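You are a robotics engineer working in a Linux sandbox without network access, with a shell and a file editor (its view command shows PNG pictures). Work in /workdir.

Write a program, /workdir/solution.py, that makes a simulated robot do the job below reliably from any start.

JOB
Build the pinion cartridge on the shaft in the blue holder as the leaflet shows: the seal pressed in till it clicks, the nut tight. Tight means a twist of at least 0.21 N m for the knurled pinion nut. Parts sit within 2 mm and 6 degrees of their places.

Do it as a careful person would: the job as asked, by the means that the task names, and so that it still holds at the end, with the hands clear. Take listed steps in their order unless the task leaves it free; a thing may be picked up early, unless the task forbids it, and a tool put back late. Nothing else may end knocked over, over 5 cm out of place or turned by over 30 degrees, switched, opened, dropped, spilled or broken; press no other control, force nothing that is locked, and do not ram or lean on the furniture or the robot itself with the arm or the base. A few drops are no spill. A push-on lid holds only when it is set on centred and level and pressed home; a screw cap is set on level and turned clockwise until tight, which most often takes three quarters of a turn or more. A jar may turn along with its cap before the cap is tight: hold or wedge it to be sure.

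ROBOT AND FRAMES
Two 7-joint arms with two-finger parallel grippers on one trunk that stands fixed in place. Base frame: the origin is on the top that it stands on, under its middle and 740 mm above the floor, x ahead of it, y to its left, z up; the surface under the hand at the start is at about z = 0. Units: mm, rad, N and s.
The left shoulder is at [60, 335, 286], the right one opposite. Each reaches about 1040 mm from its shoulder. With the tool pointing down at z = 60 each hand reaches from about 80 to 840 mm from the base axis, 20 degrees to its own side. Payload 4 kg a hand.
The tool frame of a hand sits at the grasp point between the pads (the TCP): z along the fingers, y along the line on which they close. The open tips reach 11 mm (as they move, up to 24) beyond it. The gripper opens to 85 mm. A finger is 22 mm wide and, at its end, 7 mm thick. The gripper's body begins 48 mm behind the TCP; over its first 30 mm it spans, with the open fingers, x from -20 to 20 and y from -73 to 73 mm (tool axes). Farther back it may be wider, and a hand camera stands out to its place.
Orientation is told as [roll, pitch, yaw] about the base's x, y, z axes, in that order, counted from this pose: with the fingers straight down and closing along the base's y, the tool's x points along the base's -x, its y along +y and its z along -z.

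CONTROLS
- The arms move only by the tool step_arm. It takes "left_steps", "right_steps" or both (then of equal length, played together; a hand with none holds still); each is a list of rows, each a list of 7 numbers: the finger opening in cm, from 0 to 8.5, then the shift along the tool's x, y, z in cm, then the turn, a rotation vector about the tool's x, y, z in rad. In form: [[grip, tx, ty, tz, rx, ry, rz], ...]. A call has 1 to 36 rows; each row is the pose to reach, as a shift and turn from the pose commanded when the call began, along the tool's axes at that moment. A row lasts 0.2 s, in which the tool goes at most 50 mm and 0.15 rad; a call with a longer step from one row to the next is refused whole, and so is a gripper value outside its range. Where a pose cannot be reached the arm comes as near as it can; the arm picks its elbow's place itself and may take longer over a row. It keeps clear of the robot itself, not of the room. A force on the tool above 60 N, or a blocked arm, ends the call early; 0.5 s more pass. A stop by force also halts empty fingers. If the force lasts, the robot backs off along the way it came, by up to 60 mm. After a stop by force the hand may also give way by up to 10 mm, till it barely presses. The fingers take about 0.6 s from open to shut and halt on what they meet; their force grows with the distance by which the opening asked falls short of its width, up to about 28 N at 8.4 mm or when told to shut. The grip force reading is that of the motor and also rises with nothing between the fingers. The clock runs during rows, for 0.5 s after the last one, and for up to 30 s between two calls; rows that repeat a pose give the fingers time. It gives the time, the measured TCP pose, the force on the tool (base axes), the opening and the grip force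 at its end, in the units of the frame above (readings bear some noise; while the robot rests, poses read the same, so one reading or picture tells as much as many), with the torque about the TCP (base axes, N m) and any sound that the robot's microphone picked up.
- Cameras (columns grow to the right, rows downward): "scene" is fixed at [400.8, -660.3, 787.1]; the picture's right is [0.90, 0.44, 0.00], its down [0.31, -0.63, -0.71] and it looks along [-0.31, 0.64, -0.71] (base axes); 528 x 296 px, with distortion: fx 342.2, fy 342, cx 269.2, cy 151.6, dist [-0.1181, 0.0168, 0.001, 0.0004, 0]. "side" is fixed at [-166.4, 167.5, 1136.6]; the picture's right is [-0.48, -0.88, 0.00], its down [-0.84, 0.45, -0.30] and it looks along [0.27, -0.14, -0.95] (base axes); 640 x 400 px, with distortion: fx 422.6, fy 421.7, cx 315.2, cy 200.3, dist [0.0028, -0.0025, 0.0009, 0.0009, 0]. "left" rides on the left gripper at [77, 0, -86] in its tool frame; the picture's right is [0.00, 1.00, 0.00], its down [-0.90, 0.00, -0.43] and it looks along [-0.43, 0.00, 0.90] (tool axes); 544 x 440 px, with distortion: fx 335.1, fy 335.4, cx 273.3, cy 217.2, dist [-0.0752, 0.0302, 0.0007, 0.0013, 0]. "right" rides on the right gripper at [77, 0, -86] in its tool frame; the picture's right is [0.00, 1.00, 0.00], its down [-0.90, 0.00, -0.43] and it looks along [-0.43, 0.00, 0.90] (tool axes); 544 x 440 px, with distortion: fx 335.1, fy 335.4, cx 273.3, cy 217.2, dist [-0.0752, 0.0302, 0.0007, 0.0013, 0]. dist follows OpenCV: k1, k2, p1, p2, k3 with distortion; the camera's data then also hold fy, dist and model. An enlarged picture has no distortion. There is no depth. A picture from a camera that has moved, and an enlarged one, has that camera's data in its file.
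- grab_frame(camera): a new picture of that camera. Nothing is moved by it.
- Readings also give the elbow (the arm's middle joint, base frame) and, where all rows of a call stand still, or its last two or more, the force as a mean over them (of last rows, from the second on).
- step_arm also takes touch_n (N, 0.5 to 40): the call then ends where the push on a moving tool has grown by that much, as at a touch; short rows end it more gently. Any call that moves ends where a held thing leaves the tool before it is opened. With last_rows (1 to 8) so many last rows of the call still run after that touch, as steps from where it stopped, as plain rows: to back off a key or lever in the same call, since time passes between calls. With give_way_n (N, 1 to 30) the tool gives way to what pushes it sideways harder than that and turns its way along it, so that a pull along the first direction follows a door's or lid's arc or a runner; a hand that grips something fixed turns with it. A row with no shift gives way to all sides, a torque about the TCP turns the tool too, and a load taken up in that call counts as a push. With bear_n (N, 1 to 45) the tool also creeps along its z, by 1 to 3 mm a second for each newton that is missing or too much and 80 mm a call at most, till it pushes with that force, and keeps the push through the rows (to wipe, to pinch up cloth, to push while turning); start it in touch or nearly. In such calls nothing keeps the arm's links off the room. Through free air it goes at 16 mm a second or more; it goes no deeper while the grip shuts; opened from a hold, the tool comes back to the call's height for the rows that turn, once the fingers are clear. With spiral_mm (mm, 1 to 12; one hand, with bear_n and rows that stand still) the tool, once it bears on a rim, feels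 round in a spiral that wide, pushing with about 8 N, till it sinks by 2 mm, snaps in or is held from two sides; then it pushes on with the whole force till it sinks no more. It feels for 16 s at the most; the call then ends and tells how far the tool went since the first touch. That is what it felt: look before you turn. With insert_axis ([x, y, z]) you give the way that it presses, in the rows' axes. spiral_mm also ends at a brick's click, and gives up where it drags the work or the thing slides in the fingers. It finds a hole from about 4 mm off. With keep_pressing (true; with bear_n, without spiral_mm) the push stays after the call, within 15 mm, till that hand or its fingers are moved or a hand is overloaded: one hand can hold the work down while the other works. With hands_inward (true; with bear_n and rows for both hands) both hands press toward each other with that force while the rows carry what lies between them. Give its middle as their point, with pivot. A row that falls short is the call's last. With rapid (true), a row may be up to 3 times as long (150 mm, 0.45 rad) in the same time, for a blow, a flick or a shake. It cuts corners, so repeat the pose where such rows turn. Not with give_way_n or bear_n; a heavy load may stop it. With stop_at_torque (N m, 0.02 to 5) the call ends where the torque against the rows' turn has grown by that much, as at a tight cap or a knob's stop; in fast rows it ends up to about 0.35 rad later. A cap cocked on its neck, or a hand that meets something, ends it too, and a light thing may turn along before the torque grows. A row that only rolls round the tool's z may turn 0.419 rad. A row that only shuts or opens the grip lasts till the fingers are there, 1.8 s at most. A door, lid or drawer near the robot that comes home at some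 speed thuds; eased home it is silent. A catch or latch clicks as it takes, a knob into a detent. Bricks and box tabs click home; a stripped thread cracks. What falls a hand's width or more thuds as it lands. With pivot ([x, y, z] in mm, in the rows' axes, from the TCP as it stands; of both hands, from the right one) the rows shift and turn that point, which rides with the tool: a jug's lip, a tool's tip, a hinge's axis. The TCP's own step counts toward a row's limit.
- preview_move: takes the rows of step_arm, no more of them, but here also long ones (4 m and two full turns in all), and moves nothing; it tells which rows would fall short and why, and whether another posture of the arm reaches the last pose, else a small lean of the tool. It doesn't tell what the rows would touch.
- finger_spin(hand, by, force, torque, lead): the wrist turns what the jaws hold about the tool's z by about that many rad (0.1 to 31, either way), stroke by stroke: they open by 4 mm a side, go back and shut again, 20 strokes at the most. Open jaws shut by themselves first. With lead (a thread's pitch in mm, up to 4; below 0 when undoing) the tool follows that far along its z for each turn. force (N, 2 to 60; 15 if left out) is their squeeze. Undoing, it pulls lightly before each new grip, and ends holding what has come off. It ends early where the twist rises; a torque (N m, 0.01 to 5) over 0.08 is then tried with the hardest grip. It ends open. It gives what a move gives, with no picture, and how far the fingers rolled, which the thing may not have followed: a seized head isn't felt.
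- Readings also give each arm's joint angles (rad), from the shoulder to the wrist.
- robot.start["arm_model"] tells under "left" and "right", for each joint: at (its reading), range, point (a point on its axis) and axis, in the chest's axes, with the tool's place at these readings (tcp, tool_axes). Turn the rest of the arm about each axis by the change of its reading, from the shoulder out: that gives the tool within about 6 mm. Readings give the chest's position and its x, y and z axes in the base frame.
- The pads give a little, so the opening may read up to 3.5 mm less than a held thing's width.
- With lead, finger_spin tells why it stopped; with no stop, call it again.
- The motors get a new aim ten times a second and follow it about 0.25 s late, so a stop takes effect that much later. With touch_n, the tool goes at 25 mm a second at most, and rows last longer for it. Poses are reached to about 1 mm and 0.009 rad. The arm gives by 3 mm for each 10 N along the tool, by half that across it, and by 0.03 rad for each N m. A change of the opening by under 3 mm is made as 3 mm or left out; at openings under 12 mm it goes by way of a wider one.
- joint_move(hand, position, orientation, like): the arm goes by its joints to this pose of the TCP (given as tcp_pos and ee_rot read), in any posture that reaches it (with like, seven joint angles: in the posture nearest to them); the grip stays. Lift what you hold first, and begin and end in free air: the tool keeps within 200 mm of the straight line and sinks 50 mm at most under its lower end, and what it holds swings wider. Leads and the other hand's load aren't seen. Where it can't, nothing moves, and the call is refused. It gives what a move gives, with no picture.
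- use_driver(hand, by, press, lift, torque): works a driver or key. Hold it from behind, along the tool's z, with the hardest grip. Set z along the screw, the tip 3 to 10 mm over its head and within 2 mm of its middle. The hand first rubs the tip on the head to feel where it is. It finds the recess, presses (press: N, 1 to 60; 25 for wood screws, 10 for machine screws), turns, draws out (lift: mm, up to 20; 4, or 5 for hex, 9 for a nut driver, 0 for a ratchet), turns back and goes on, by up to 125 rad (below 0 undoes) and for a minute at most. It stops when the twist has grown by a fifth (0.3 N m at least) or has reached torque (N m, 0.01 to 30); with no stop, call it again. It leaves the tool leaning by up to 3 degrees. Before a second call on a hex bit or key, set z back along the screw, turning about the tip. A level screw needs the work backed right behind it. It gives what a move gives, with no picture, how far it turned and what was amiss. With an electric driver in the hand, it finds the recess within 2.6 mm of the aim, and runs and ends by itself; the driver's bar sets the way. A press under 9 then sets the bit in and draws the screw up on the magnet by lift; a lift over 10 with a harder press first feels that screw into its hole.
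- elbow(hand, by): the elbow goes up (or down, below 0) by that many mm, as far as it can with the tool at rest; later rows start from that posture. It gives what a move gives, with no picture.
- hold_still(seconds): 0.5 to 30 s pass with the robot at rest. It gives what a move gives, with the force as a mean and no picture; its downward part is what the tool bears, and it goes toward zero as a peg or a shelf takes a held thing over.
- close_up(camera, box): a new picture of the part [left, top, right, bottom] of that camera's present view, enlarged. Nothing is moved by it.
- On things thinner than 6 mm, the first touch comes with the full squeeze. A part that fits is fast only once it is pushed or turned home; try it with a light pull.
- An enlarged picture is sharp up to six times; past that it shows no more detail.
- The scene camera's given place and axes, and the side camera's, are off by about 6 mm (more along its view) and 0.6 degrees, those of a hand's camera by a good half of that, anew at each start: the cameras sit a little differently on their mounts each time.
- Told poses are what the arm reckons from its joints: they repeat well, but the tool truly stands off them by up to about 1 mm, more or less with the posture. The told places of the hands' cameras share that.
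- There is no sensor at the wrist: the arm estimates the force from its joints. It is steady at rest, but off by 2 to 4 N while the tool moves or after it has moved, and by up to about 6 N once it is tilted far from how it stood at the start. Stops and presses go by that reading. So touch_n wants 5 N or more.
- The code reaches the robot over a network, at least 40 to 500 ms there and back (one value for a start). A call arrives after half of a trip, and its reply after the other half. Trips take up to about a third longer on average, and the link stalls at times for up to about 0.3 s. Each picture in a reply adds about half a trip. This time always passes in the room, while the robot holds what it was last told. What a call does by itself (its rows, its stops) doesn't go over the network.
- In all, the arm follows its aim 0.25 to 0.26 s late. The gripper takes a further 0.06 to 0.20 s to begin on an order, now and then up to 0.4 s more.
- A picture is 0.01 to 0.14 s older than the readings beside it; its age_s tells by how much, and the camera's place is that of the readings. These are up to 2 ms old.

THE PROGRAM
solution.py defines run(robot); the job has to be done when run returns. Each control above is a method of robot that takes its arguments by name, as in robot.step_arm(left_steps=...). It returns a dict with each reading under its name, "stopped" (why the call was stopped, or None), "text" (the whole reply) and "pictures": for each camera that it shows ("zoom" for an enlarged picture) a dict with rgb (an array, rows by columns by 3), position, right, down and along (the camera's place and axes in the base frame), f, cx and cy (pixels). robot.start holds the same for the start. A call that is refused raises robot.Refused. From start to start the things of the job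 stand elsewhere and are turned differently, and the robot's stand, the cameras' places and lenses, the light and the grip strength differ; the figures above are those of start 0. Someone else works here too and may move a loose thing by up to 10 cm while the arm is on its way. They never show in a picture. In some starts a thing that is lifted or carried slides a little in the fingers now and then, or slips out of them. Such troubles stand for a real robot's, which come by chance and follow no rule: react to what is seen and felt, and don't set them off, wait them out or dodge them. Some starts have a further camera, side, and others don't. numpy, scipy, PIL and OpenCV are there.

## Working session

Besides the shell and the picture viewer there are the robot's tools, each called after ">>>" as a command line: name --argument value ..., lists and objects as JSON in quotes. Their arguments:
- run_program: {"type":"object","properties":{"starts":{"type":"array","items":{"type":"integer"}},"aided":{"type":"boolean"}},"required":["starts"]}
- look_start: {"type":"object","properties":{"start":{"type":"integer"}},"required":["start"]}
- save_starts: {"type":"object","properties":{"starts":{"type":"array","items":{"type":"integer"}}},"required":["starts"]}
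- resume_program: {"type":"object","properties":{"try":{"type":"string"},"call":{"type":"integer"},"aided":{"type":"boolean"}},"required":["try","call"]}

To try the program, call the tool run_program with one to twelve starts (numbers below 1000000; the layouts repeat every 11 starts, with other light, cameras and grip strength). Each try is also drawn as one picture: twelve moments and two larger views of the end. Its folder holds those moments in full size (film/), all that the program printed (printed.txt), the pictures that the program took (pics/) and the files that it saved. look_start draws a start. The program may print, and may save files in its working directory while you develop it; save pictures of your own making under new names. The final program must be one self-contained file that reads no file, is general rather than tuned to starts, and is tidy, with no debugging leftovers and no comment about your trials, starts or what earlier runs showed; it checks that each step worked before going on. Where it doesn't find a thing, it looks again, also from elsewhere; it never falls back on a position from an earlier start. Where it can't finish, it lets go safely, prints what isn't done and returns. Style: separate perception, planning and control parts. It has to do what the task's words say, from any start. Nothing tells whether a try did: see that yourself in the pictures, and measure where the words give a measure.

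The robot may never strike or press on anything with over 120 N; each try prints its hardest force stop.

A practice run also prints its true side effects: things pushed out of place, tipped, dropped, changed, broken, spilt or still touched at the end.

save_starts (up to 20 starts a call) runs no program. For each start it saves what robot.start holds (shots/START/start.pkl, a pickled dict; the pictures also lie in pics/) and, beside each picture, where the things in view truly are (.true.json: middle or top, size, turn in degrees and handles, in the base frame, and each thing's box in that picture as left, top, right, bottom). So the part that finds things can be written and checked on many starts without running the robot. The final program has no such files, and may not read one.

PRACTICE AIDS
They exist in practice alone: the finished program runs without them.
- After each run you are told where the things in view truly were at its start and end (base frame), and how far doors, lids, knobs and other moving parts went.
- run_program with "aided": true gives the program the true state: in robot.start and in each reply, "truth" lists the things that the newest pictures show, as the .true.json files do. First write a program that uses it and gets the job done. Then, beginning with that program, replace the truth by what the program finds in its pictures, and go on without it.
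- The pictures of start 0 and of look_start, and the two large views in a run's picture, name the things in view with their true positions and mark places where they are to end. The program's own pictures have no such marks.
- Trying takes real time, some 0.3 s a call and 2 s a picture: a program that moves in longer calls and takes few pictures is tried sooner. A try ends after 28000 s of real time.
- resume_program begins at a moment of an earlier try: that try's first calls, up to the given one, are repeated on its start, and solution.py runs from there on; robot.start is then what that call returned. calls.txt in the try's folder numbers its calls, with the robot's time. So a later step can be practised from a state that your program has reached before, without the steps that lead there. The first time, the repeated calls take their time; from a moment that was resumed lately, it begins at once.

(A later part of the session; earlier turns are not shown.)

```bash
cd /workdir && ls && wc -l src/*.py && cat build.py && cat src/parts.py src/plan.py
```

```text
base.py
build.py
ed.py
fake.py
fake2.py
lathe.py
ld.py
lg.py
lg.sh
log.txt
m.png
m1.png
mont.py
mr.py
old
pics
runs
shots
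solution.py
src
start0
t1.py
t10.py
t11.py
t12.py
t13.py
t14.py
t15.py
t16.py
t17.py
t18.py
t19.py
t2.py
t20.py
t21.py
t22.py
t23.py
t3.py
t4.py
t5.py
t6.py
t7.py
t8.py
t9.py
vt.py
   111 src/bench.py
   177 src/control.py
   100 src/dbg.py
   112 src/exp1.py
    31 src/exp10.py
    56 src/exp2.py
    42 src/exp3.py
    47 src/exp4.py
     8 src/exp5.py
    18 src/exp6.py
     7 src/exp7.py
    37 src/exp8.py
    51 src/exp9.py
   292 src/job.py
   106 src/kin.py
    75 src/parts.py
   233 src/plan.py
   157 src/scout.py
   124 src/tactics.py
   286 src/vision.py
  2070 total
"""python3 build.py [dbg [checkpoint]]"""
import sys,re
def build(dbg=False,resume=None,extra=()):
    names='kin parts plan bench tactics control vision'.split()+['dbg']*dbg+['scout','job']+list(extra)
    imports=[];body=[]
    for n in names:
        t=open(f'src/{n}.py').read()
        rest=[]
        for l in t.split('\n'):
            if re.match(r'from (kin|plan|control|parts|vision|scout|job|dbg|bench|tactics) import',l): continue
            if l.endswith('# dbg') and not dbg: continue
            if re.match(r'(import|from) \S+',l):
                if l not in imports: imports.append(l)
            else: rest.append(l)
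        body.append('\n'.join(rest).strip('\n'))
    t='\n'.join(imports)+'\n\n'+'\n\n\n'.join(body)+'\n'
    return t.replace('RESUME = None','RESUME = %r'%resume) if resume else t
if __name__=='__main__':
    a=sys.argv[1:]
    open('solution.py','w').write(build(bool(a),a[1] if len(a)>1 and a[1] else None,a[2:]))
from dataclasses import dataclass, replace


@dataclass(frozen=True, eq=False)
class Part:
    """A turned part, in mm. Rings, tints and holes are placed by their radius and their height above its foot."""
    name: str
    radius: float
    height: float
    width: float            # across the place where it is gripped
    hold: float             # height from which the pads touch it
    seat: float             # height of its foot above the bench once it is set on
    ledge: float            # height above which the finger tips have to stay on the way there
    rings: tuple            # circular edges that show from above
    tints: tuple            # colours that show from above
    holes: tuple = ()       # circle of six bolt holes, and the radius of each
    shelf: float = 0.0      # height of the rib on which it is laid out
    bite: float = 4.0       # how far the lower corners of the leaning pads reach below hold
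    squeeze: float = 18.0
    leans: tuple = (30, 26, 34, 38)     # of the fingers, the best first: at 30 degrees the camera looks down the bore
    hover: float = 138.0    # height of its foot while it is centred on the shaft's tip
    gate: float = 0.0       # height of its foot where the shaft becomes a close fit
    likeness: float = 0.55  # least score of its edges in place, where those of other parts look much the same

    def __hash__(self):
        return hash(self.name)

    def __eq__(self, other):
        return isinstance(other, Part) and self.name == other.name

    def lying_flat(self):
        """A thin part as it is taken from the bare bench: upright, with the finger tips just pressing on the bench."""
        return replace(self, hold=-1.5, bite=0.5, leans=(0,))


THIN_LEANS = (30, 26, 34, 38, 18, 44, 10)
# The large cone's taper squeezes out of leaning pads, so it is taken low down and nearly upright.
UPRIGHT_LEANS = (2, 6, 10, 13, -2, -6, -10)

SHIM = Part('brass shim', radius=19, height=1, width=38, hold=-2, seat=38, ledge=38,
            rings=((12.9, 1), (18.9, 1)), tints=((16, 1, 'brass'),),
            shelf=15, leans=THIN_LEANS, gate=70, likeness=0.33)
LARGE_CONE = Part('large bearing cone', radius=25, height=16, width=43.3, hold=4.2, seat=39, ledge=65,
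                  rings=((13.54, 16), (16.58, 16), (19.4, 14)), tints=((15, 16, 'grey'), (18.4, 14, 'brass')),
                  bite=1.2, leans=UPRIGHT_LEANS, hover=121, gate=70, likeness=0.45)
LARGE_CUP = Part('large bearing cup', radius=26, height=13, width=52, hold=6, seat=42, ledge=38,
                 rings=((19.97, 13), (25.03, 13)), tints=((22.5, 13, 'grey'),), likeness=0.6)
SLEEVE = Part('spacer sleeve', radius=16.5, height=22, width=33, hold=10, seat=55, ledge=55,
              rings=((13.68, 22), (16.2, 22)), tints=((14.8, 22, 'grey'),), likeness=0.63)
CAGE = Part('bearing cage', radius=41, height=59, width=59, hold=42, seat=44, ledge=52,
            rings=((26.2, 59), (29.4, 59)), tints=((27.8, 59, 'grey'), (24, 40, 'red')), holes=(36, 8, 3.25))
SMALL_CUP = Part('small bearing cup', radius=23.5, height=12, width=47, hold=7.5, seat=78, ledge=103,
                 rings=((20.6, 12), (22.85, 12)), tints=((21.7, 12, 'grey'),), likeness=0.47)
SMALL_CONE = Part('small bearing cone', radius=22.6, height=15.5, width=45, hold=10.5, seat=77, ledge=103,
                  rings=((11, 15.7), (22.6, 15.7)), tints=((14, 15, 'grey'),), gate=115, likeness=0.58)
SLINGER = Part('oil slinger', radius=21, height=2, width=42, hold=-1.5, seat=92.7, ledge=103,
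               rings=((10.38, 2), (20.85, 2)), tints=((15.5, 2, 'grey'),),
               shelf=15, leans=THIN_LEANS, gate=115, likeness=0.45)
SEAL = Part('oil seal', radius=28, height=13, width=56, hold=8, seat=97, ledge=103,
            rings=((20, 10), (28, 10)), tints=((24, 10, 'green'),), squeeze=13)
FLANGE = Part('drive flange', radius=28, height=25, width=56, hold=17, seat=94, ledge=105,
              rings=((10.45, 25), (27.75, 25)), tints=((15, 25, 'grey'),), holes=(22.1, 25, 3.15), likeness=0.52)
WASHER = Part('washer', radius=15, height=3, width=30, hold=-1, seat=119, ledge=119,
              rings=((7.8, 3), (14.7, 3)), tints=((11, 3, 'grey'),), shelf=15, leans=THIN_LEANS)
NUT = Part('nut', radius=16, height=16, width=32, hold=7, seat=129.5, ledge=122,
           rings=((7.26, 16), (15.1, 16)), tints=((11, 16, 'brass'),))
LEAFLET_ORDER = (SHIM, LARGE_CONE, LARGE_CUP, SLEEVE, CAGE, SMALL_CUP, SMALL_CONE, SLINGER, SEAL, FLANGE, WASHER, NUT)

SHAFT_TOP = 132.0
SHAFT_STEPS = ((7, 132), (10, 116), (12.5, 71))     # radius and top of the thread, the splines and the journal
TIP_RINGS = ((5.6, 0.0),)
SPLINE_RIDGE = (9.2, 116.0)
HOLDER_SIDE = 100.0
NUT_PITCH = 1.5
NUT_TIGHT = 121.5
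from dataclasses import dataclass, replace
from scipy.sparse.csgraph import dijkstra
from kin import *

# Balls (x, y, z, radius) in the tool frame that enclose the wrist, the gripper's body and its cameras.
HAND_BALLS = np.array([
    (0, 0, -310, 52), (0, 0, -265, 46), (0, 0, -220, 45), (0, 0, -175, 45), (0, 0, -135, 42),
    (0, 0, -105, 38), (0, 0, -72, 24), (64, -30, -148, 24), (64, 0, -148, 26), (64, 30, -148, 24),
    (85, 0, -97, 21), (58, 0, -112, 14), (-40, 0, -100, 30)], float)
# The trunk as upright posts (x, y, radius, bottom, top) and its leaning mast as balls.
TRUNK_POSTS = np.array([(0, 0, 52, 0, 65), (0, 0, 34, 0, 104), (44, 0, 30, 76, 104), (-42, 0, 30, 76, 104),
                        (-85, 0, 38, 76, 120)], float)
MAST_BALLS = np.vstack([np.linspace((0, 0, 110, 27), (-161, 0, 715, 30), 20), (-114, 0, 818, 95)])
CAMERA_PLACE = np.array([77., 0., -86.])
CAMERA_PITCH = np.radians(25.5)
PAD_HALF_WIDTH = 11.0
NO_POSTS = np.zeros((0, 5))


def tip_reach(opening):
    """How far the finger tips stand out beyond the TCP at this opening."""
    return np.interp(opening, [20, 30, 40, 50, 60, 70, 85], [24.1, 23.6, 22.5, 21.0, 19.0, 16.2, 11.0])


def hand_balls(opening, load=None):
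    """The hand with its fingers at this opening, and a load (radius, depth below the tips) if any."""
    half, tip = opening / 2, tip_reach(opening)
    finger = np.array([(0, 26 + half / 2, -62, 24), (0, half + 13, tip - 46, 19)] + [
        (x, half + y, tip - z, r) for x, y, z, r in
        ((-5, 5, 20, 9), (5, 5, 20, 9), (-6.5, 3.5, 6, 6), (6.5, 3.5, 6, 6))])
    balls = [HAND_BALLS, finger, finger * [1, -1, 1, 1]]
    if load is not None:
        radius, depth = load
        balls.append([((radius - 8) * np.cos(a), (radius - 8) * np.sin(a), tip + depth - 6, 10)
                      for a in np.arange(10) * np.pi / 5])
    return np.vstack(balls)


def post_gap(points, posts):
    """Distance of points (..., 3) from each upright post."""
    across = np.hypot(points[..., None, 0] - posts[:, 0], points[..., None, 1] - posts[:, 1]) - posts[:, 2]
    along = np.maximum(posts[:, 3] - points[..., None, 2], points[..., None, 2] - posts[:, 4])
    return np.hypot(np.maximum(across, 0), np.maximum(along, 0)) + np.minimum(np.maximum(across, along), 0)


def ball_gap(points, balls):
    square = (points ** 2).sum(-1)[..., None] - 2 * points @ balls[:, :3].T + (balls[:, :3] ** 2).sum(1)
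    return np.sqrt(np.maximum(square, 0)) - balls[:, 3]


@dataclass
class Stance:
    """A way for one hand to do something: the tool's place and axes and the arm's posture at each waypoint."""
    hand: str
    yaw: float
    lean: float
    points: np.ndarray
    turns: np.ndarray
    postures: np.ndarray
    cost: float


class Planner:
    """Chooses postures and joint paths that keep clear of the robot, the work and the room."""

    def __init__(self, start):
        self.arms = {h: Kinematics(start['arm_model'][h], start['chest position']) for h in HANDS}
        self.posture = {h: np.array(start[h + '_joint angles']) for h in HANDS}
        self.fixed_posts = np.vstack([TRUNK_POSTS] + [(*k.shoulder[:2], 48, 0, 290) for k in self.arms.values()])
        self.random = np.random.default_rng(0)
        self.things = NO_POSTS
        self.tower = NO_POSTS
        self.whim = 0.0          # weight of chance in the choice of stances, raised to try a step another way
        self.missed = []         # postures to which no way was found
        self.floor = 140.0
        self.strip = np.array([0., 300.])
        self.room = np.array([[-60., -450.], [480., 450.]])
        for hand in HANDS:
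            centres, radii = self.balls(hand, self.posture[hand], hand_balls(85))
            self.allow(centres[0, :, :2] - radii[:, None] - 30)
            self.allow(centres[0, :, :2] + radii[:, None] + 30)

    def allow(self, points):
        """Widen the floor area within which the arms may move."""
        points = np.vstack([self.room, points])
        self.room = np.array([points.min(0), points.max(0)])

    def balls(self, hand, q, shape):
        places, _, tcp, axes = self.arms[hand].forward(q)
        share = np.linspace(0, 1, 7)[:, None]
        upper = places[:, 1, None] + share * (places[:, 3] - places[:, 1])[:, None]
        fore = places[:, 3, None] + share[1:-1] * (places[:, 5] - places[:, 3])[:, None]
        tool = tcp[:, None] + shape[:, :3] @ axes.transpose(0, 2, 1)
        radii = np.concatenate([[56, 52, 47, 47, 47, 47, 56, 50, 45, 45, 45, 48], shape[:, 3]])
        return np.concatenate([upper, fore, tool], 1), radii

    def body(self, hand, q):
        centres, radii = self.balls(hand, q, hand_balls(85))
        return np.column_stack([centres.reshape(-1, 3), np.tile(radii, len(centres))])

    def gap(self, hand, q, shape, posts, others=None, table=False):
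        """Least clearance of each posture; others are further balls, such as the other arm."""
        centres, radii = self.balls(hand, q, shape)
        other = self.arms[HANDS[hand == 'left']]
        balls = np.vstack([MAST_BALLS, (*other.shoulder, 58)] + ([] if others is None else [others]))
        gaps = np.minimum(ball_gap(centres, balls).min(-1), (self.room[1] - centres[..., :2]).min(-1))
        gaps = np.minimum(gaps, (centres[..., :2] - self.room[0]).min(-1))
        # The leaflet's stand may rise beyond the parts, on either side of the bench.
        beyond = np.maximum(centres[..., 0] - self.strip[1], self.strip[0] - centres[..., 0])
        gaps = np.minimum(gaps, np.maximum(0.45 * centres[..., 2] - 0.89 * beyond, centres[..., 2] - 270))
        low = slice(7, None)
        gaps[:, low] = np.minimum(gaps[:, low], post_gap(centres[:, low], np.vstack([self.fixed_posts, posts])).min(-1))
        own = np.linalg.norm(centres[:, 12:, None] - centres[:, None, :5], axis=-1) - radii[:5]
        gaps[:, 12:] = np.minimum(gaps[:, 12:], own.min(-1))
        if table:
            gaps = np.minimum(gaps, centres[..., 2] - self.floor)
        return (gaps - radii).min(1)

    def sees(self, eyes, targets, posts):
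        """Whether the lines from the eyes to the targets pass the robot's fixed parts and these posts."""
        line = eyes[:, None] + np.linspace(0, 1, 25)[:, None] * (targets - eyes)[:, None]
        return np.minimum(post_gap(line, np.vstack([self.fixed_posts, posts])).min((1, 2)),
                          ball_gap(line, MAST_BALLS).min((1, 2)))

    def stances(self, hand, yaws, leans, waypoints, shape, posts, penalty=None):
        """Workable stances, cheapest first; waypoints(axes, leans) gives the TCP's places and the tool's axes."""
        kin = self.arms[hand]
        yaws, leans = (a.ravel() for a in np.meshgrid(yaws, leans))
        axes = rot(yaws[:, None] * UP) @ TOOL_DOWN @ rot(leans[:, None] * [0, 1, 0])
        points, turns = waypoints(axes[:, None], leans[:, None])
        turns = np.broadcast_to(turns, points.shape + (3,))
        extra = self.whim * self.random.random(len(yaws)) + (0 if penalty is None else penalty(leans))
        pick, swivel, shoulder, wrist = (a.ravel() for a in np.meshgrid(
            np.arange(len(yaws)), np.radians([0, -20, 20, -45, 45]), [0, 1], [0, 1]))
        reach = np.linalg.norm(points - kin.hand * turns[..., 2] - kin.shoulder, axis=-1)
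        within = ((reach > 235) & (reach < kin.upper + kin.fore + 5)).all(1)[pick]
        if not within.any():
            return []
        pick, swivel = pick[within], swivel[within]
        q = kin.seeds(points[pick, 0], turns[pick, 0], swivel, shoulder[within], wrist[within])
        keep = kin.slack(q) > -0.03
        pick, q, cost = pick[keep], q[keep, None], (extra[pick] + 1.2 * np.abs(swivel))[keep]
        gap = np.full(len(pick), np.inf)
        for k in range(points.shape[1]):
            if not len(pick):
                return []
            step, miss = kin.solve(q[:, -1], points[pick, k], turns[pick, k], 6)
            gap = np.minimum(gap, self.gap(hand, step, shape, posts))
            keep = (miss < 0.5) & (kin.slack(step) > 0.03) & (step[:, 3] > 0.25) & (gap > 2)
            q = np.concatenate([q, step[:, None]], 1)[keep]
            pick, cost, gap = pick[keep], cost[keep], gap[keep]
        q = q[:, 1:]
        cost = (cost + 8 * np.maximum(0.25 - kin.slack(q).min(1), 0) + 4 * np.maximum(0.7 - q[:, :, 3].min(1), 0)
                + 3 * np.maximum(1 - gap / 20, 0) ** 2 + 2 * np.maximum(0.25 - np.abs(q[:, :, 1::4]).min((1, 2)), 0)
                + 0.7 * (q[:, 0, 1] < 0) + 0.7 * (q[:, 0, 5] < 0))
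        return [Stance(hand, yaws[pick[i]], leans[pick[i]], points[pick[i]], turns[pick[i]], q[i], cost[i])
                for i in np.argsort(cost)]

    @staticmethod
    def travel(a, b):
        change = np.abs(np.asarray(a) - b)
        return 0.3 * change.max(-1) + 0.15 * change.sum(-1)

    def misses(self, stance):
        return sum(np.abs(stance.postures[0] - posture).max() < 0.2 for posture in self.missed)

    def effort(self, stance):
        """The stance's own cost together with that of the way to it."""
        return stance.cost + 0.35 * self.travel(stance.postures[0], self.posture[stance.hand]) + 6 * self.misses(stance)

    def route(self, hand, goal, shape, posts):
        """Postures whose straight joins lead clear from the present posture to the goal, or None."""
        kin, start = self.arms[hand], self.posture[hand]
        idle = HANDS[hand == 'left']
        others = self.body(idle, self.posture[idle])

        def gap(q):
            return self.gap(hand, q, shape, posts, others, table=True)
        ends = np.array([start, goal])
        end_gaps = gap(ends)

        def passes(a, b, margin):
            line = np.linspace(a, b, int(np.abs(a - b).max() / 0.04) + 2)
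            away = np.abs(line[:, None] - ends).max(-1)
            return (gap(line) >= np.minimum(margin, (end_gaps - 3 + 60 * away).min(1))).all()
        _, _, tcp, axes = kin.forward(ends)
        raised = np.vstack([kin.solve(ends, tcp + rise * UP, axes, 6)[0] for rise in (50, 110, 200)])
        for margin, count in ((25, 0), (25, 150), (12, 500)):
            drawn = start + self.random.random((count, 1)) * (goal - start)
            drawn += self.random.normal(0, 1, (count, 7)) * self.random.uniform(0.1, 0.7, (count, 1))
            nodes = np.vstack([raised, drawn])
            nodes = np.vstack([ends, nodes[(kin.slack(nodes) > 0.06) & (nodes[:, 3] > 0.25) & (gap(nodes) > margin)]])
            lengths, checked = self.travel(nodes[:, None], nodes) + 0.2, set()
            for _ in range(400):
                total, before = dijkstra(lengths, indices=0, return_predecessors=True)
                if np.isinf(total[1]):
                    break
                chain = [1]
                while chain[0]:
                    chain.insert(0, before[chain[0]])
                for a, b in zip(chain, chain[1:]):
                    if (a, b) not in checked and not passes(nodes[a], nodes[b], margin):
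                        lengths[a, b] = lengths[b, a] = np.inf
                        break
                    checked.add((a, b))
                else:
                    return self.split(hand, nodes[chain])
        return None

    def split(self, hand, nodes):
        """Cut the joins until the tool stays near the straight line between the ends of each."""
        legs = []
        for a, b in zip(nodes, nodes[1:]):
            tcp = self.arms[hand].forward(np.linspace(a, b, 11))[2]
            bulge = np.linalg.norm(tcp - np.linspace(tcp[0], tcp[-1], 11), axis=1).max()
            direct = bulge < 140 and tcp[:, 2].min() > min(tcp[0, 2], tcp[-1, 2]) - 30
            legs += [b] if direct else self.split(hand, [a, (a + b) / 2, b])
        return legs

    def rests(self, hand, busy):
        """Resting postures of a hand that leave room for the other arm's postures, best first."""
        kin = self.arms[hand]
        others = self.body(HANDS[hand == 'left'], busy)
        shapes = ((0.15, 1.65, 1.34), (-0.1, 1.45, 1.79), (0.35, 1.3, 1.49), (-0.15, 0.9, 1.9), (0.15, 0.4, 0.5))
        now = self.posture[hand]
        q = np.array([now] + [(turn, a, 0, b, 0, c, np.clip(now[6], -2.6, 2.6))
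                              for turn in np.radians(np.arange(-160, 161, 20)) for a, b, c in shapes])
        centres, radii = self.balls(hand, q, hand_balls(85))
        apart = (ball_gap(centres[:, 2:], others).min(-1) - radii[2:]).min(1)
        clear = self.gap(hand, q, hand_balls(85), np.vstack([self.things, self.tower]), table=True)
        clear[0] = np.inf
        cost = self.travel(q, now) + 6 * np.maximum(1 - apart / 110, 0) ** 2 + 0.5 * (np.arange(len(q)) > 0)
        return [q[i] for i in np.argsort(cost) if apart[i] > 12 and clear[i] > 20]
```

```bash
cd /workdir && cat src/kin.py src/bench.py src/tactics.py
```

```text
import numpy as np
from scipy.spatial.transform import Rotation
HANDS = ('left', 'right')
UP = np.array([0., 0., 1.])
TOOL_DOWN = np.diag([-1., 1., -1.])


def rot(vector):
    return Rotation.from_rotvec(vector).as_matrix()


def rotvec(matrix):
    return Rotation.from_matrix(matrix).as_rotvec()


def from_rpy(angles):
    return Rotation.from_euler('xyz', angles).as_matrix() @ TOOL_DOWN


def to_rpy(axes):
    return Rotation.from_matrix(axes @ TOOL_DOWN.T).as_euler('xyz')


def tool_axes(yaw, lean=0.0):
    """Fingers down, leaning about their closing line; a positive lean lifts the camera's side."""
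    return rot([0, 0, yaw]) @ TOOL_DOWN @ rot([0, lean, 0])


def wrap(angle, period=2 * np.pi):
    return (angle + period / 2) % period - period / 2


def unit(vector):
    return vector / np.linalg.norm(vector, axis=-1, keepdims=True)


class Kinematics:
    """One arm as a product of turns about its joint axes; all methods take batches."""

    def __init__(self, model, chest):
        turn, shift = np.eye(3), np.array(chest, float)
        points, axes = [], []
        for axis, point, reading in zip(model['axis'], model['point'], model['at']):
            axis, point = unit(np.array(axis)), np.array(point)
            points.append(turn @ point + shift)
            axes.append(turn @ axis)
            back = rot(-reading * axis)
            shift, turn = shift + turn @ (point - back @ point), turn @ back
        self.points, self.axes = np.array(points), np.array(axes)
        self.tcp = turn @ model['tcp'] + shift
        self.tool = Rotation.from_matrix(turn @ np.array(model['tool_axes']).T).as_matrix()
        self.low, self.high = np.array(model['range']).T
        self.signs = np.sign(self.axes.sum(1))
        self.cross = np.array([np.cross(np.eye(3), axis) for axis in self.axes])
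        self.shoulder = np.append(self.points[0, :2], self.points[1, 2])
        self.upper, self.fore = np.diff(self.points[1::2, 2])
        self.hand = self.tcp[2] - self.points[5, 2]

    def forward(self, q):
        """Joint places (n, 7, 3), joint axes (n, 7, 3), TCP (n, 3) and tool axes (n, 3, 3)."""
        q = np.atleast_2d(q)
        turn, shift = np.tile(np.eye(3), (len(q), 1, 1)), np.zeros((len(q), 3))
        places, axes = np.empty((2, len(q), 7, 3))
        for j, (point, cross) in enumerate(zip(self.points, self.cross)):
            places[:, j], axes[:, j] = turn @ point + shift, turn @ self.axes[j]
            angle = q[:, j, None, None]
            turn = turn @ (np.eye(3) + np.sin(angle) * cross + (1 - np.cos(angle)) * (cross @ cross))
            shift = places[:, j] - turn @ point
        return places, axes, turn @ self.tcp + shift, turn @ self.tool

    def solve(self, q, tcp, axes, rounds=4):
        """Postures near q for the poses given, and how many mm each one misses by."""
        q = np.array(np.atleast_2d(q))
        for done in range(rounds + 1):
            places, joint_axes, at, turned = self.forward(q)
            twist = np.cross(turned, axes + 0 * turned, axis=1).sum(2) / 2
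            error = np.concatenate([tcp - at, 300 * twist], 1)
            if done == rounds:
                return q, np.linalg.norm(error, axis=1)
            jac = np.concatenate([np.cross(joint_axes, at[:, None] - places), 300 * joint_axes], 2)
            gram = jac.transpose(0, 2, 1) @ jac + 25 * np.eye(6)
            q += np.clip((jac @ np.linalg.solve(gram, error[..., None]))[..., 0], -0.4, 0.4)

    def seeds(self, tcp, axes, swivel, flip_shoulder, flip_wrist):
        """Closed-form postures that leave out the small sideways offsets of the links."""
        reach = tcp - self.hand * axes[:, :, 2] - self.shoulder
        length = np.clip(np.linalg.norm(reach, axis=1), 150, self.upper + self.fore - 0.5)
        along = unit(reach)
        side = unit(np.cross(UP, along))
        out = np.cos(swivel)[:, None] * np.cross(along, side) + np.sin(swivel)[:, None] * side
        lift = np.arccos((self.upper ** 2 + length ** 2 - self.fore ** 2) / (2 * self.upper * length))
        bend = np.arccos((length ** 2 - self.upper ** 2 - self.fore ** 2) / (2 * self.upper * self.fore))
        z = np.cos(lift)[:, None] * along + np.sin(lift)[:, None] * out
        y = np.cross(out, along)
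        upper = np.stack([np.cross(y, z), y, z], 2)
        wrist = (upper @ rot(bend[:, None] * [0, 1, 0])).transpose(0, 2, 1) @ axes @ self.tool.T

        def zyz(m, flip):
            sign = 1 - 2 * flip
            return [np.arctan2(sign * m[:, 1, 2], sign * m[:, 0, 2]), sign * np.arccos(np.clip(m[:, 2, 2], -1, 1)),
                    np.arctan2(sign * m[:, 2, 1], -sign * m[:, 2, 0])]
        return np.stack(zyz(upper, flip_shoulder) + [bend] + zyz(wrist, flip_wrist), 1) * self.signs

    def slack(self, q):
        """Angle left to the nearest joint limit."""
        return np.minimum(q - self.low, self.high - q).min(-1)
from scipy.spatial import Delaunay
from plan import *
from parts import *

ALL_YAWS = np.radians(np.arange(-180, 180, 15))
FINE_YAWS = np.radians(np.arange(-180, 180, 10))


class Bench:
    """What is known of the work: where the shaft stands, what is on it, and where the loose parts lie."""

    def __init__(self, planner):
        self.planner = planner
        self.tip = None
        self.phase = 0.0
        self.holder_yaw = 0.0
        self.places = {}
        self.first_places = {}
        self.last_places = {}
        self.fitted = []

    @property
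    def axis(self):
        return self.tip * [1, 1, 0]

    def note_holder(self, middle, yaw):
        self.tip, self.holder_yaw = np.append(middle, SHAFT_TOP), yaw
        self.planner.allow(middle + [[-330, -420], [330, 420]])
        self.update()

    def note(self, part, foot):
        self.places[part] = self.last_places[part] = foot
        self.first_places.setdefault(part, foot)
        self.update()

    def forget(self, part):
        self.places.pop(part, None)
        self.update()

    def forget_around(self, point):
        """Doubt the places of the parts near this point."""
        for part, foot in list(self.places.items()):
            if np.hypot(*(foot - point)[:2]) < 130:
                self.forget(part)

    def note_tip(self, seen):
        if seen.match > 0.55:
            self.tip = np.append(seen.foot[:2], SHAFT_TOP)

    def may_be_on_shaft(self, part):
        last = self.last_places.get(part)
        return part not in self.places and last is not None and np.hypot(*(last - self.tip)[:2]) < 30

    def close_survey(self):
        """With the parts found, the arms may go low between them."""
        xs = [foot[0] for foot in self.places.values()] + [self.tip[0]]
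        self.planner.strip = np.array([min(xs) - 70, max(xs) + 70])
        self.planner.floor = 0.0

    def may_hold_part(self, point):
        return self.tip is None or 40 < np.hypot(*(point - self.tip)[:2]) < 560

    def likelihood(self, spots, parts):
        """How likely each spot is to hold what is missing: in front of the robot, round the holder, where it was."""
        if self.tip is None:
            return np.exp(-(((spots[:, :2] - (160, 0)) / (110, 450)) ** 2).sum(1))
        around = 1 / (1 + (np.abs((spots - self.tip)[:, :2] / (200, 350)) ** 6).sum(1)) ** 2
        return sum(0.05 * around + 1 / (1 + (np.hypot(*(spots - self.last_places[part])[:, :2].T) / 120) ** 8)
                   if part in self.last_places else around for part in parts)

    def rib_posts(self):
        return np.array([(*foot[:2], 30, 0, part.shelf)
                         for part, foot in self.first_places.items() if part.shelf]).reshape(-1, 5)

    def board_yaws(self):
        """Turns of the tool at which the fingers close across the ribs, that is, along the board."""
        ribs = self.rib_posts()[:, :2]
        if len(ribs) < 2:
            return FINE_YAWS
        x, y = np.linalg.svd(ribs - ribs.mean(0))[2][0]
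        return np.arctan2(y, x) + np.radians([side + turn for side in (90, 270) for turn in (-20, -10, 0, 10, 20)])

    def posts(self, without=None):
        """The loose parts, as upright posts."""
        return np.array([(*foot[:2], part.radius, 0, foot[2] + part.height)
                         for part, foot in self.places.items() if part != without]).reshape(-1, 5)

    def shaft_posts(self):
        return np.array([(*self.tip[:2], radius, 0, top) for radius, top in SHAFT_STEPS])

    def free_spots(self, part, near):
        """Bare spots among the laid-out parts with room for this one, the nearest first."""
        corners = np.array([foot[:2] for foot in self.first_places.values()])
        spots = np.mgrid[-200:201:25, -350:351:25, 0:1].reshape(3, -1).T + self.axis
        posts = np.vstack([self.posts(without=part), self.rib_posts(), self.planner.tower, self.planner.fixed_posts])
        spots = spots[(Delaunay(corners).find_simplex(spots[:, :2]) >= 0)
                      & (post_gap(spots, posts).min(1) > part.radius + 22)]
        return spots[np.argsort(np.linalg.norm(spots - near, axis=1))]

    def update(self):
        """Tell the planner what stands on the bench."""
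        self.planner.things = np.vstack([self.posts(), self.rib_posts()])
        if self.tip is None:
            return
        holder = np.array([(0, 0, 50, 0, 9), (0, 0, 38, 0, 42)] + [
            (sx * x, sy * y, r, 0, 14) for sx in (-1, 1) for sy in (-1, 1)
            for x, y, r in ((41, 41, 11), (36, 22, 15), (22, 36, 15))], float)
        holder[:, :2] = holder[:, :2] @ rot(self.holder_yaw * UP)[:2, :2].T + self.tip[:2]
        stack = [(*self.tip[:2], part.width / 2, 0, part.seat + part.height) for part in self.fitted]
        stack += [(*self.tip[:2], CAGE.radius, 0, 53)] * (CAGE in self.fitted)
        self.planner.tower = np.vstack([holder, self.shaft_posts()] + stack)
from bench import *

LOOK_LEANS = np.radians([30, 26, 34, 38])
SHIFT_LEANS = np.radians([-28, -20, -10, 0, 10, 20, 30, 40])
SPIN_LEANS = np.radians([0, -3, 3, -5, 5, -7, 7, -10, 10])
SIXTH = np.pi / 3
NUT_FIRST_TURN = 1.1
PRESS_OPENING = 42.0


def hold_offset(axes, leans, part):
    """From the part's foot to the TCP, so that the lower corners of the pads grip it a little past its middle."""
    slope = np.maximum(np.abs(np.tan(leans)), 1e-6)
    past = np.minimum(part.bite / slope, PAD_HALF_WIDTH * np.cos(leans))
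    side = np.where(leans >= 0, 1., -1.)[..., None]
    corner = (part.hold - past * slope)[..., None] * UP - side * past[..., None] * unit(axes[..., 0] * [1, 1, 0])
    return corner + side * PAD_HALF_WIDTH * axes[..., 0] - tip_reach(part.width) * axes[..., 2]


class Tactics:
    """Chooses the hand and the stance for each step of the job."""

    def __init__(self, planner, bench):
        self.planner, self.bench = planner, bench

    def upright(self, hand, part, foot, rises, yaws, leans, posts, twists=0):
        """Stances that hold the part level at these heights above foot, turned by twists about its axis."""
        rises, twists = np.broadcast_arrays(rises, twists)

        def waypoints(axes, leans):
            turns = rot(twists[:, None] * UP) @ axes
            return foot + hold_offset(turns, leans + 0 * rises, part) + rises[:, None] * UP, turns
        return self.planner.stances(hand, yaws, leans, waypoints, hand_balls(part.width + 14), posts,
                                    lambda leans: 6 * np.abs(leans - np.radians(part.leans[0])))

    def on_bench(self, hand, part, foot, leans):
        """Stances to take or to leave a loose part: above it, half way down, and round it."""
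        on_rib = foot[2] > 11
        yaws = self.bench.board_yaws() if on_rib else FINE_YAWS
        posts = np.vstack([self.bench.posts(without=part), self.planner.tower, NO_POSTS if on_rib else self.bench.rib_posts()])
        return self.upright(hand, part, foot, (part.height - part.hold + 45, 15, 0), yaws, leans, posts)

    def on_shaft(self, hand, part, yaws, leans):
        """Stances to bring a part down over the shaft; for the nut, to give it its first turn too."""
        lowest = max(part.seat, part.ledge + part.bite - part.hold)
        posts = np.vstack([self.bench.posts(without=part), self.bench.shaft_posts()])
        twists = (0, 0, -NUT_FIRST_TURN / 2, -NUT_FIRST_TURN) if part is NUT else 0
        rises = (165, 130, 130, 130) if part is NUT else (165, 130, lowest)
        return self.upright(hand, part, self.bench.axis, rises, yaws, leans, posts, twists)

    def followed(self, firsts, seconds):
        """Those first stances that a second one can follow at the same lean, with the cost of that added."""
        found = []
        for first in firsts[:150]:
            matching = [second for second in seconds if second.lean == first.lean][:30]
            costs = [s.cost + 0.4 * self.planner.travel(first.postures[0], s.postures[0]) for s in matching]
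            if costs:
                found.append(replace(first, cost=first.cost + min(costs)))
        return found

    def best_hand(self, options, ready):
        """From one list of stances for each hand, the one with the best stance; ready are the hands already in use."""
        return min(options, key=lambda stances: min(
            (self.planner.effort(stance) + (stance.hand not in ready) for stance in stances), default=np.inf))

    def carry(self, part, foot, ready):
        """One hand's stances to take a part from foot to the shaft."""
        leans = np.radians(part.leans)
        return self.best_hand([self.followed(self.on_bench(hand, part, foot, leans),
                                             self.on_shaft(hand, part, ALL_YAWS, leans)) for hand in HANDS], ready)

    def shift(self, part, spot, leans, ready):
        """One hand's stances to take a part from where it lies to another spot."""
        return self.best_hand([self.followed(self.on_bench(hand, part, self.bench.places[part], leans),
                                             self.on_bench(hand, part, spot, leans)) for hand in HANDS], ready)

    def relay(self, part, ready):
        """Stances to take a part that is awkward to reach, and a spot for it that is not."""
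        for spot in self.bench.free_spots(part, self.bench.places[part])[:60:3]:
            stances = self.carry(part, spot, ready) and self.shift(part, spot, SHIFT_LEANS, ready)
            if stances:
                return stances, spot
        return [], None

    def over_shaft(self, hands, heights, opening):
        """Stances with the finger tips on either side of the shaft at these heights and the camera above it."""
        def waypoints(axes, leans):
            tips = self.bench.axis + np.array(heights)[:, None] * UP
            return tips + PAD_HALF_WIDTH * axes[..., 0] - tip_reach(opening) * axes[..., 2], axes
        posts = np.vstack([self.bench.posts(), self.bench.shaft_posts()])
        return [stance for hand in hands for stance in self.planner.stances(
            hand, ALL_YAWS, LOOK_LEANS, waypoints, hand_balls(max(opening, PRESS_OPENING)), posts,
            lambda leans: 12 * np.abs(leans - LOOK_LEANS[0]))]

    def round_nut(self, ready):
        """Stances as upright as may be, in which the wrist is free to roll both ways with the nut in the jaws."""
        for sweep in (1.3, 0.8, 0.4):
            rolls = rot(np.array([0, 0, 0.5, 1, 0, -0.5, -1])[:, None] * sweep * UP)
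            rises = np.array([175] + [131] * 6)[:, None] * UP

            def waypoints(axes, leans):
                return self.bench.axis + rises - (tip_reach(NUT.width) - 6) * axes[..., 2], axes @ rolls
            stances = [stance for hand in HANDS for stance in self.planner.stances(
                hand, ALL_YAWS, SPIN_LEANS, waypoints, hand_balls(NUT.width + 16), self.bench.posts(),
                lambda leans: 25 * np.abs(leans) + (hand not in ready))]
            if stances:
                return stances
        return []

    def round_tip(self, hand):
        """Stances that show the shaft's tip to the hand's camera from several sides and distances."""
        sights = np.array([(10, 0, 62)] * 4 + [(10, 35, 62), (10, -35, 62), (-10, 0, 125)], float)
        posts = np.vstack([self.planner.things, self.planner.tower])
        for roll in (0.55, 0.3):
            rolls = rot(np.array([0, roll, 0, -roll, 0, 0, 0])[:, None] * UP)

            def waypoints(axes, leans):
                turns = axes @ rolls
                return self.bench.tip - (turns @ sights[..., None])[..., 0], turns
            stances = self.planner.stances(hand, ALL_YAWS, np.radians([0, 10, 20, 30, 40]), waypoints,
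                                           hand_balls(85), posts)
            if stances:
                return stances
        return []
```

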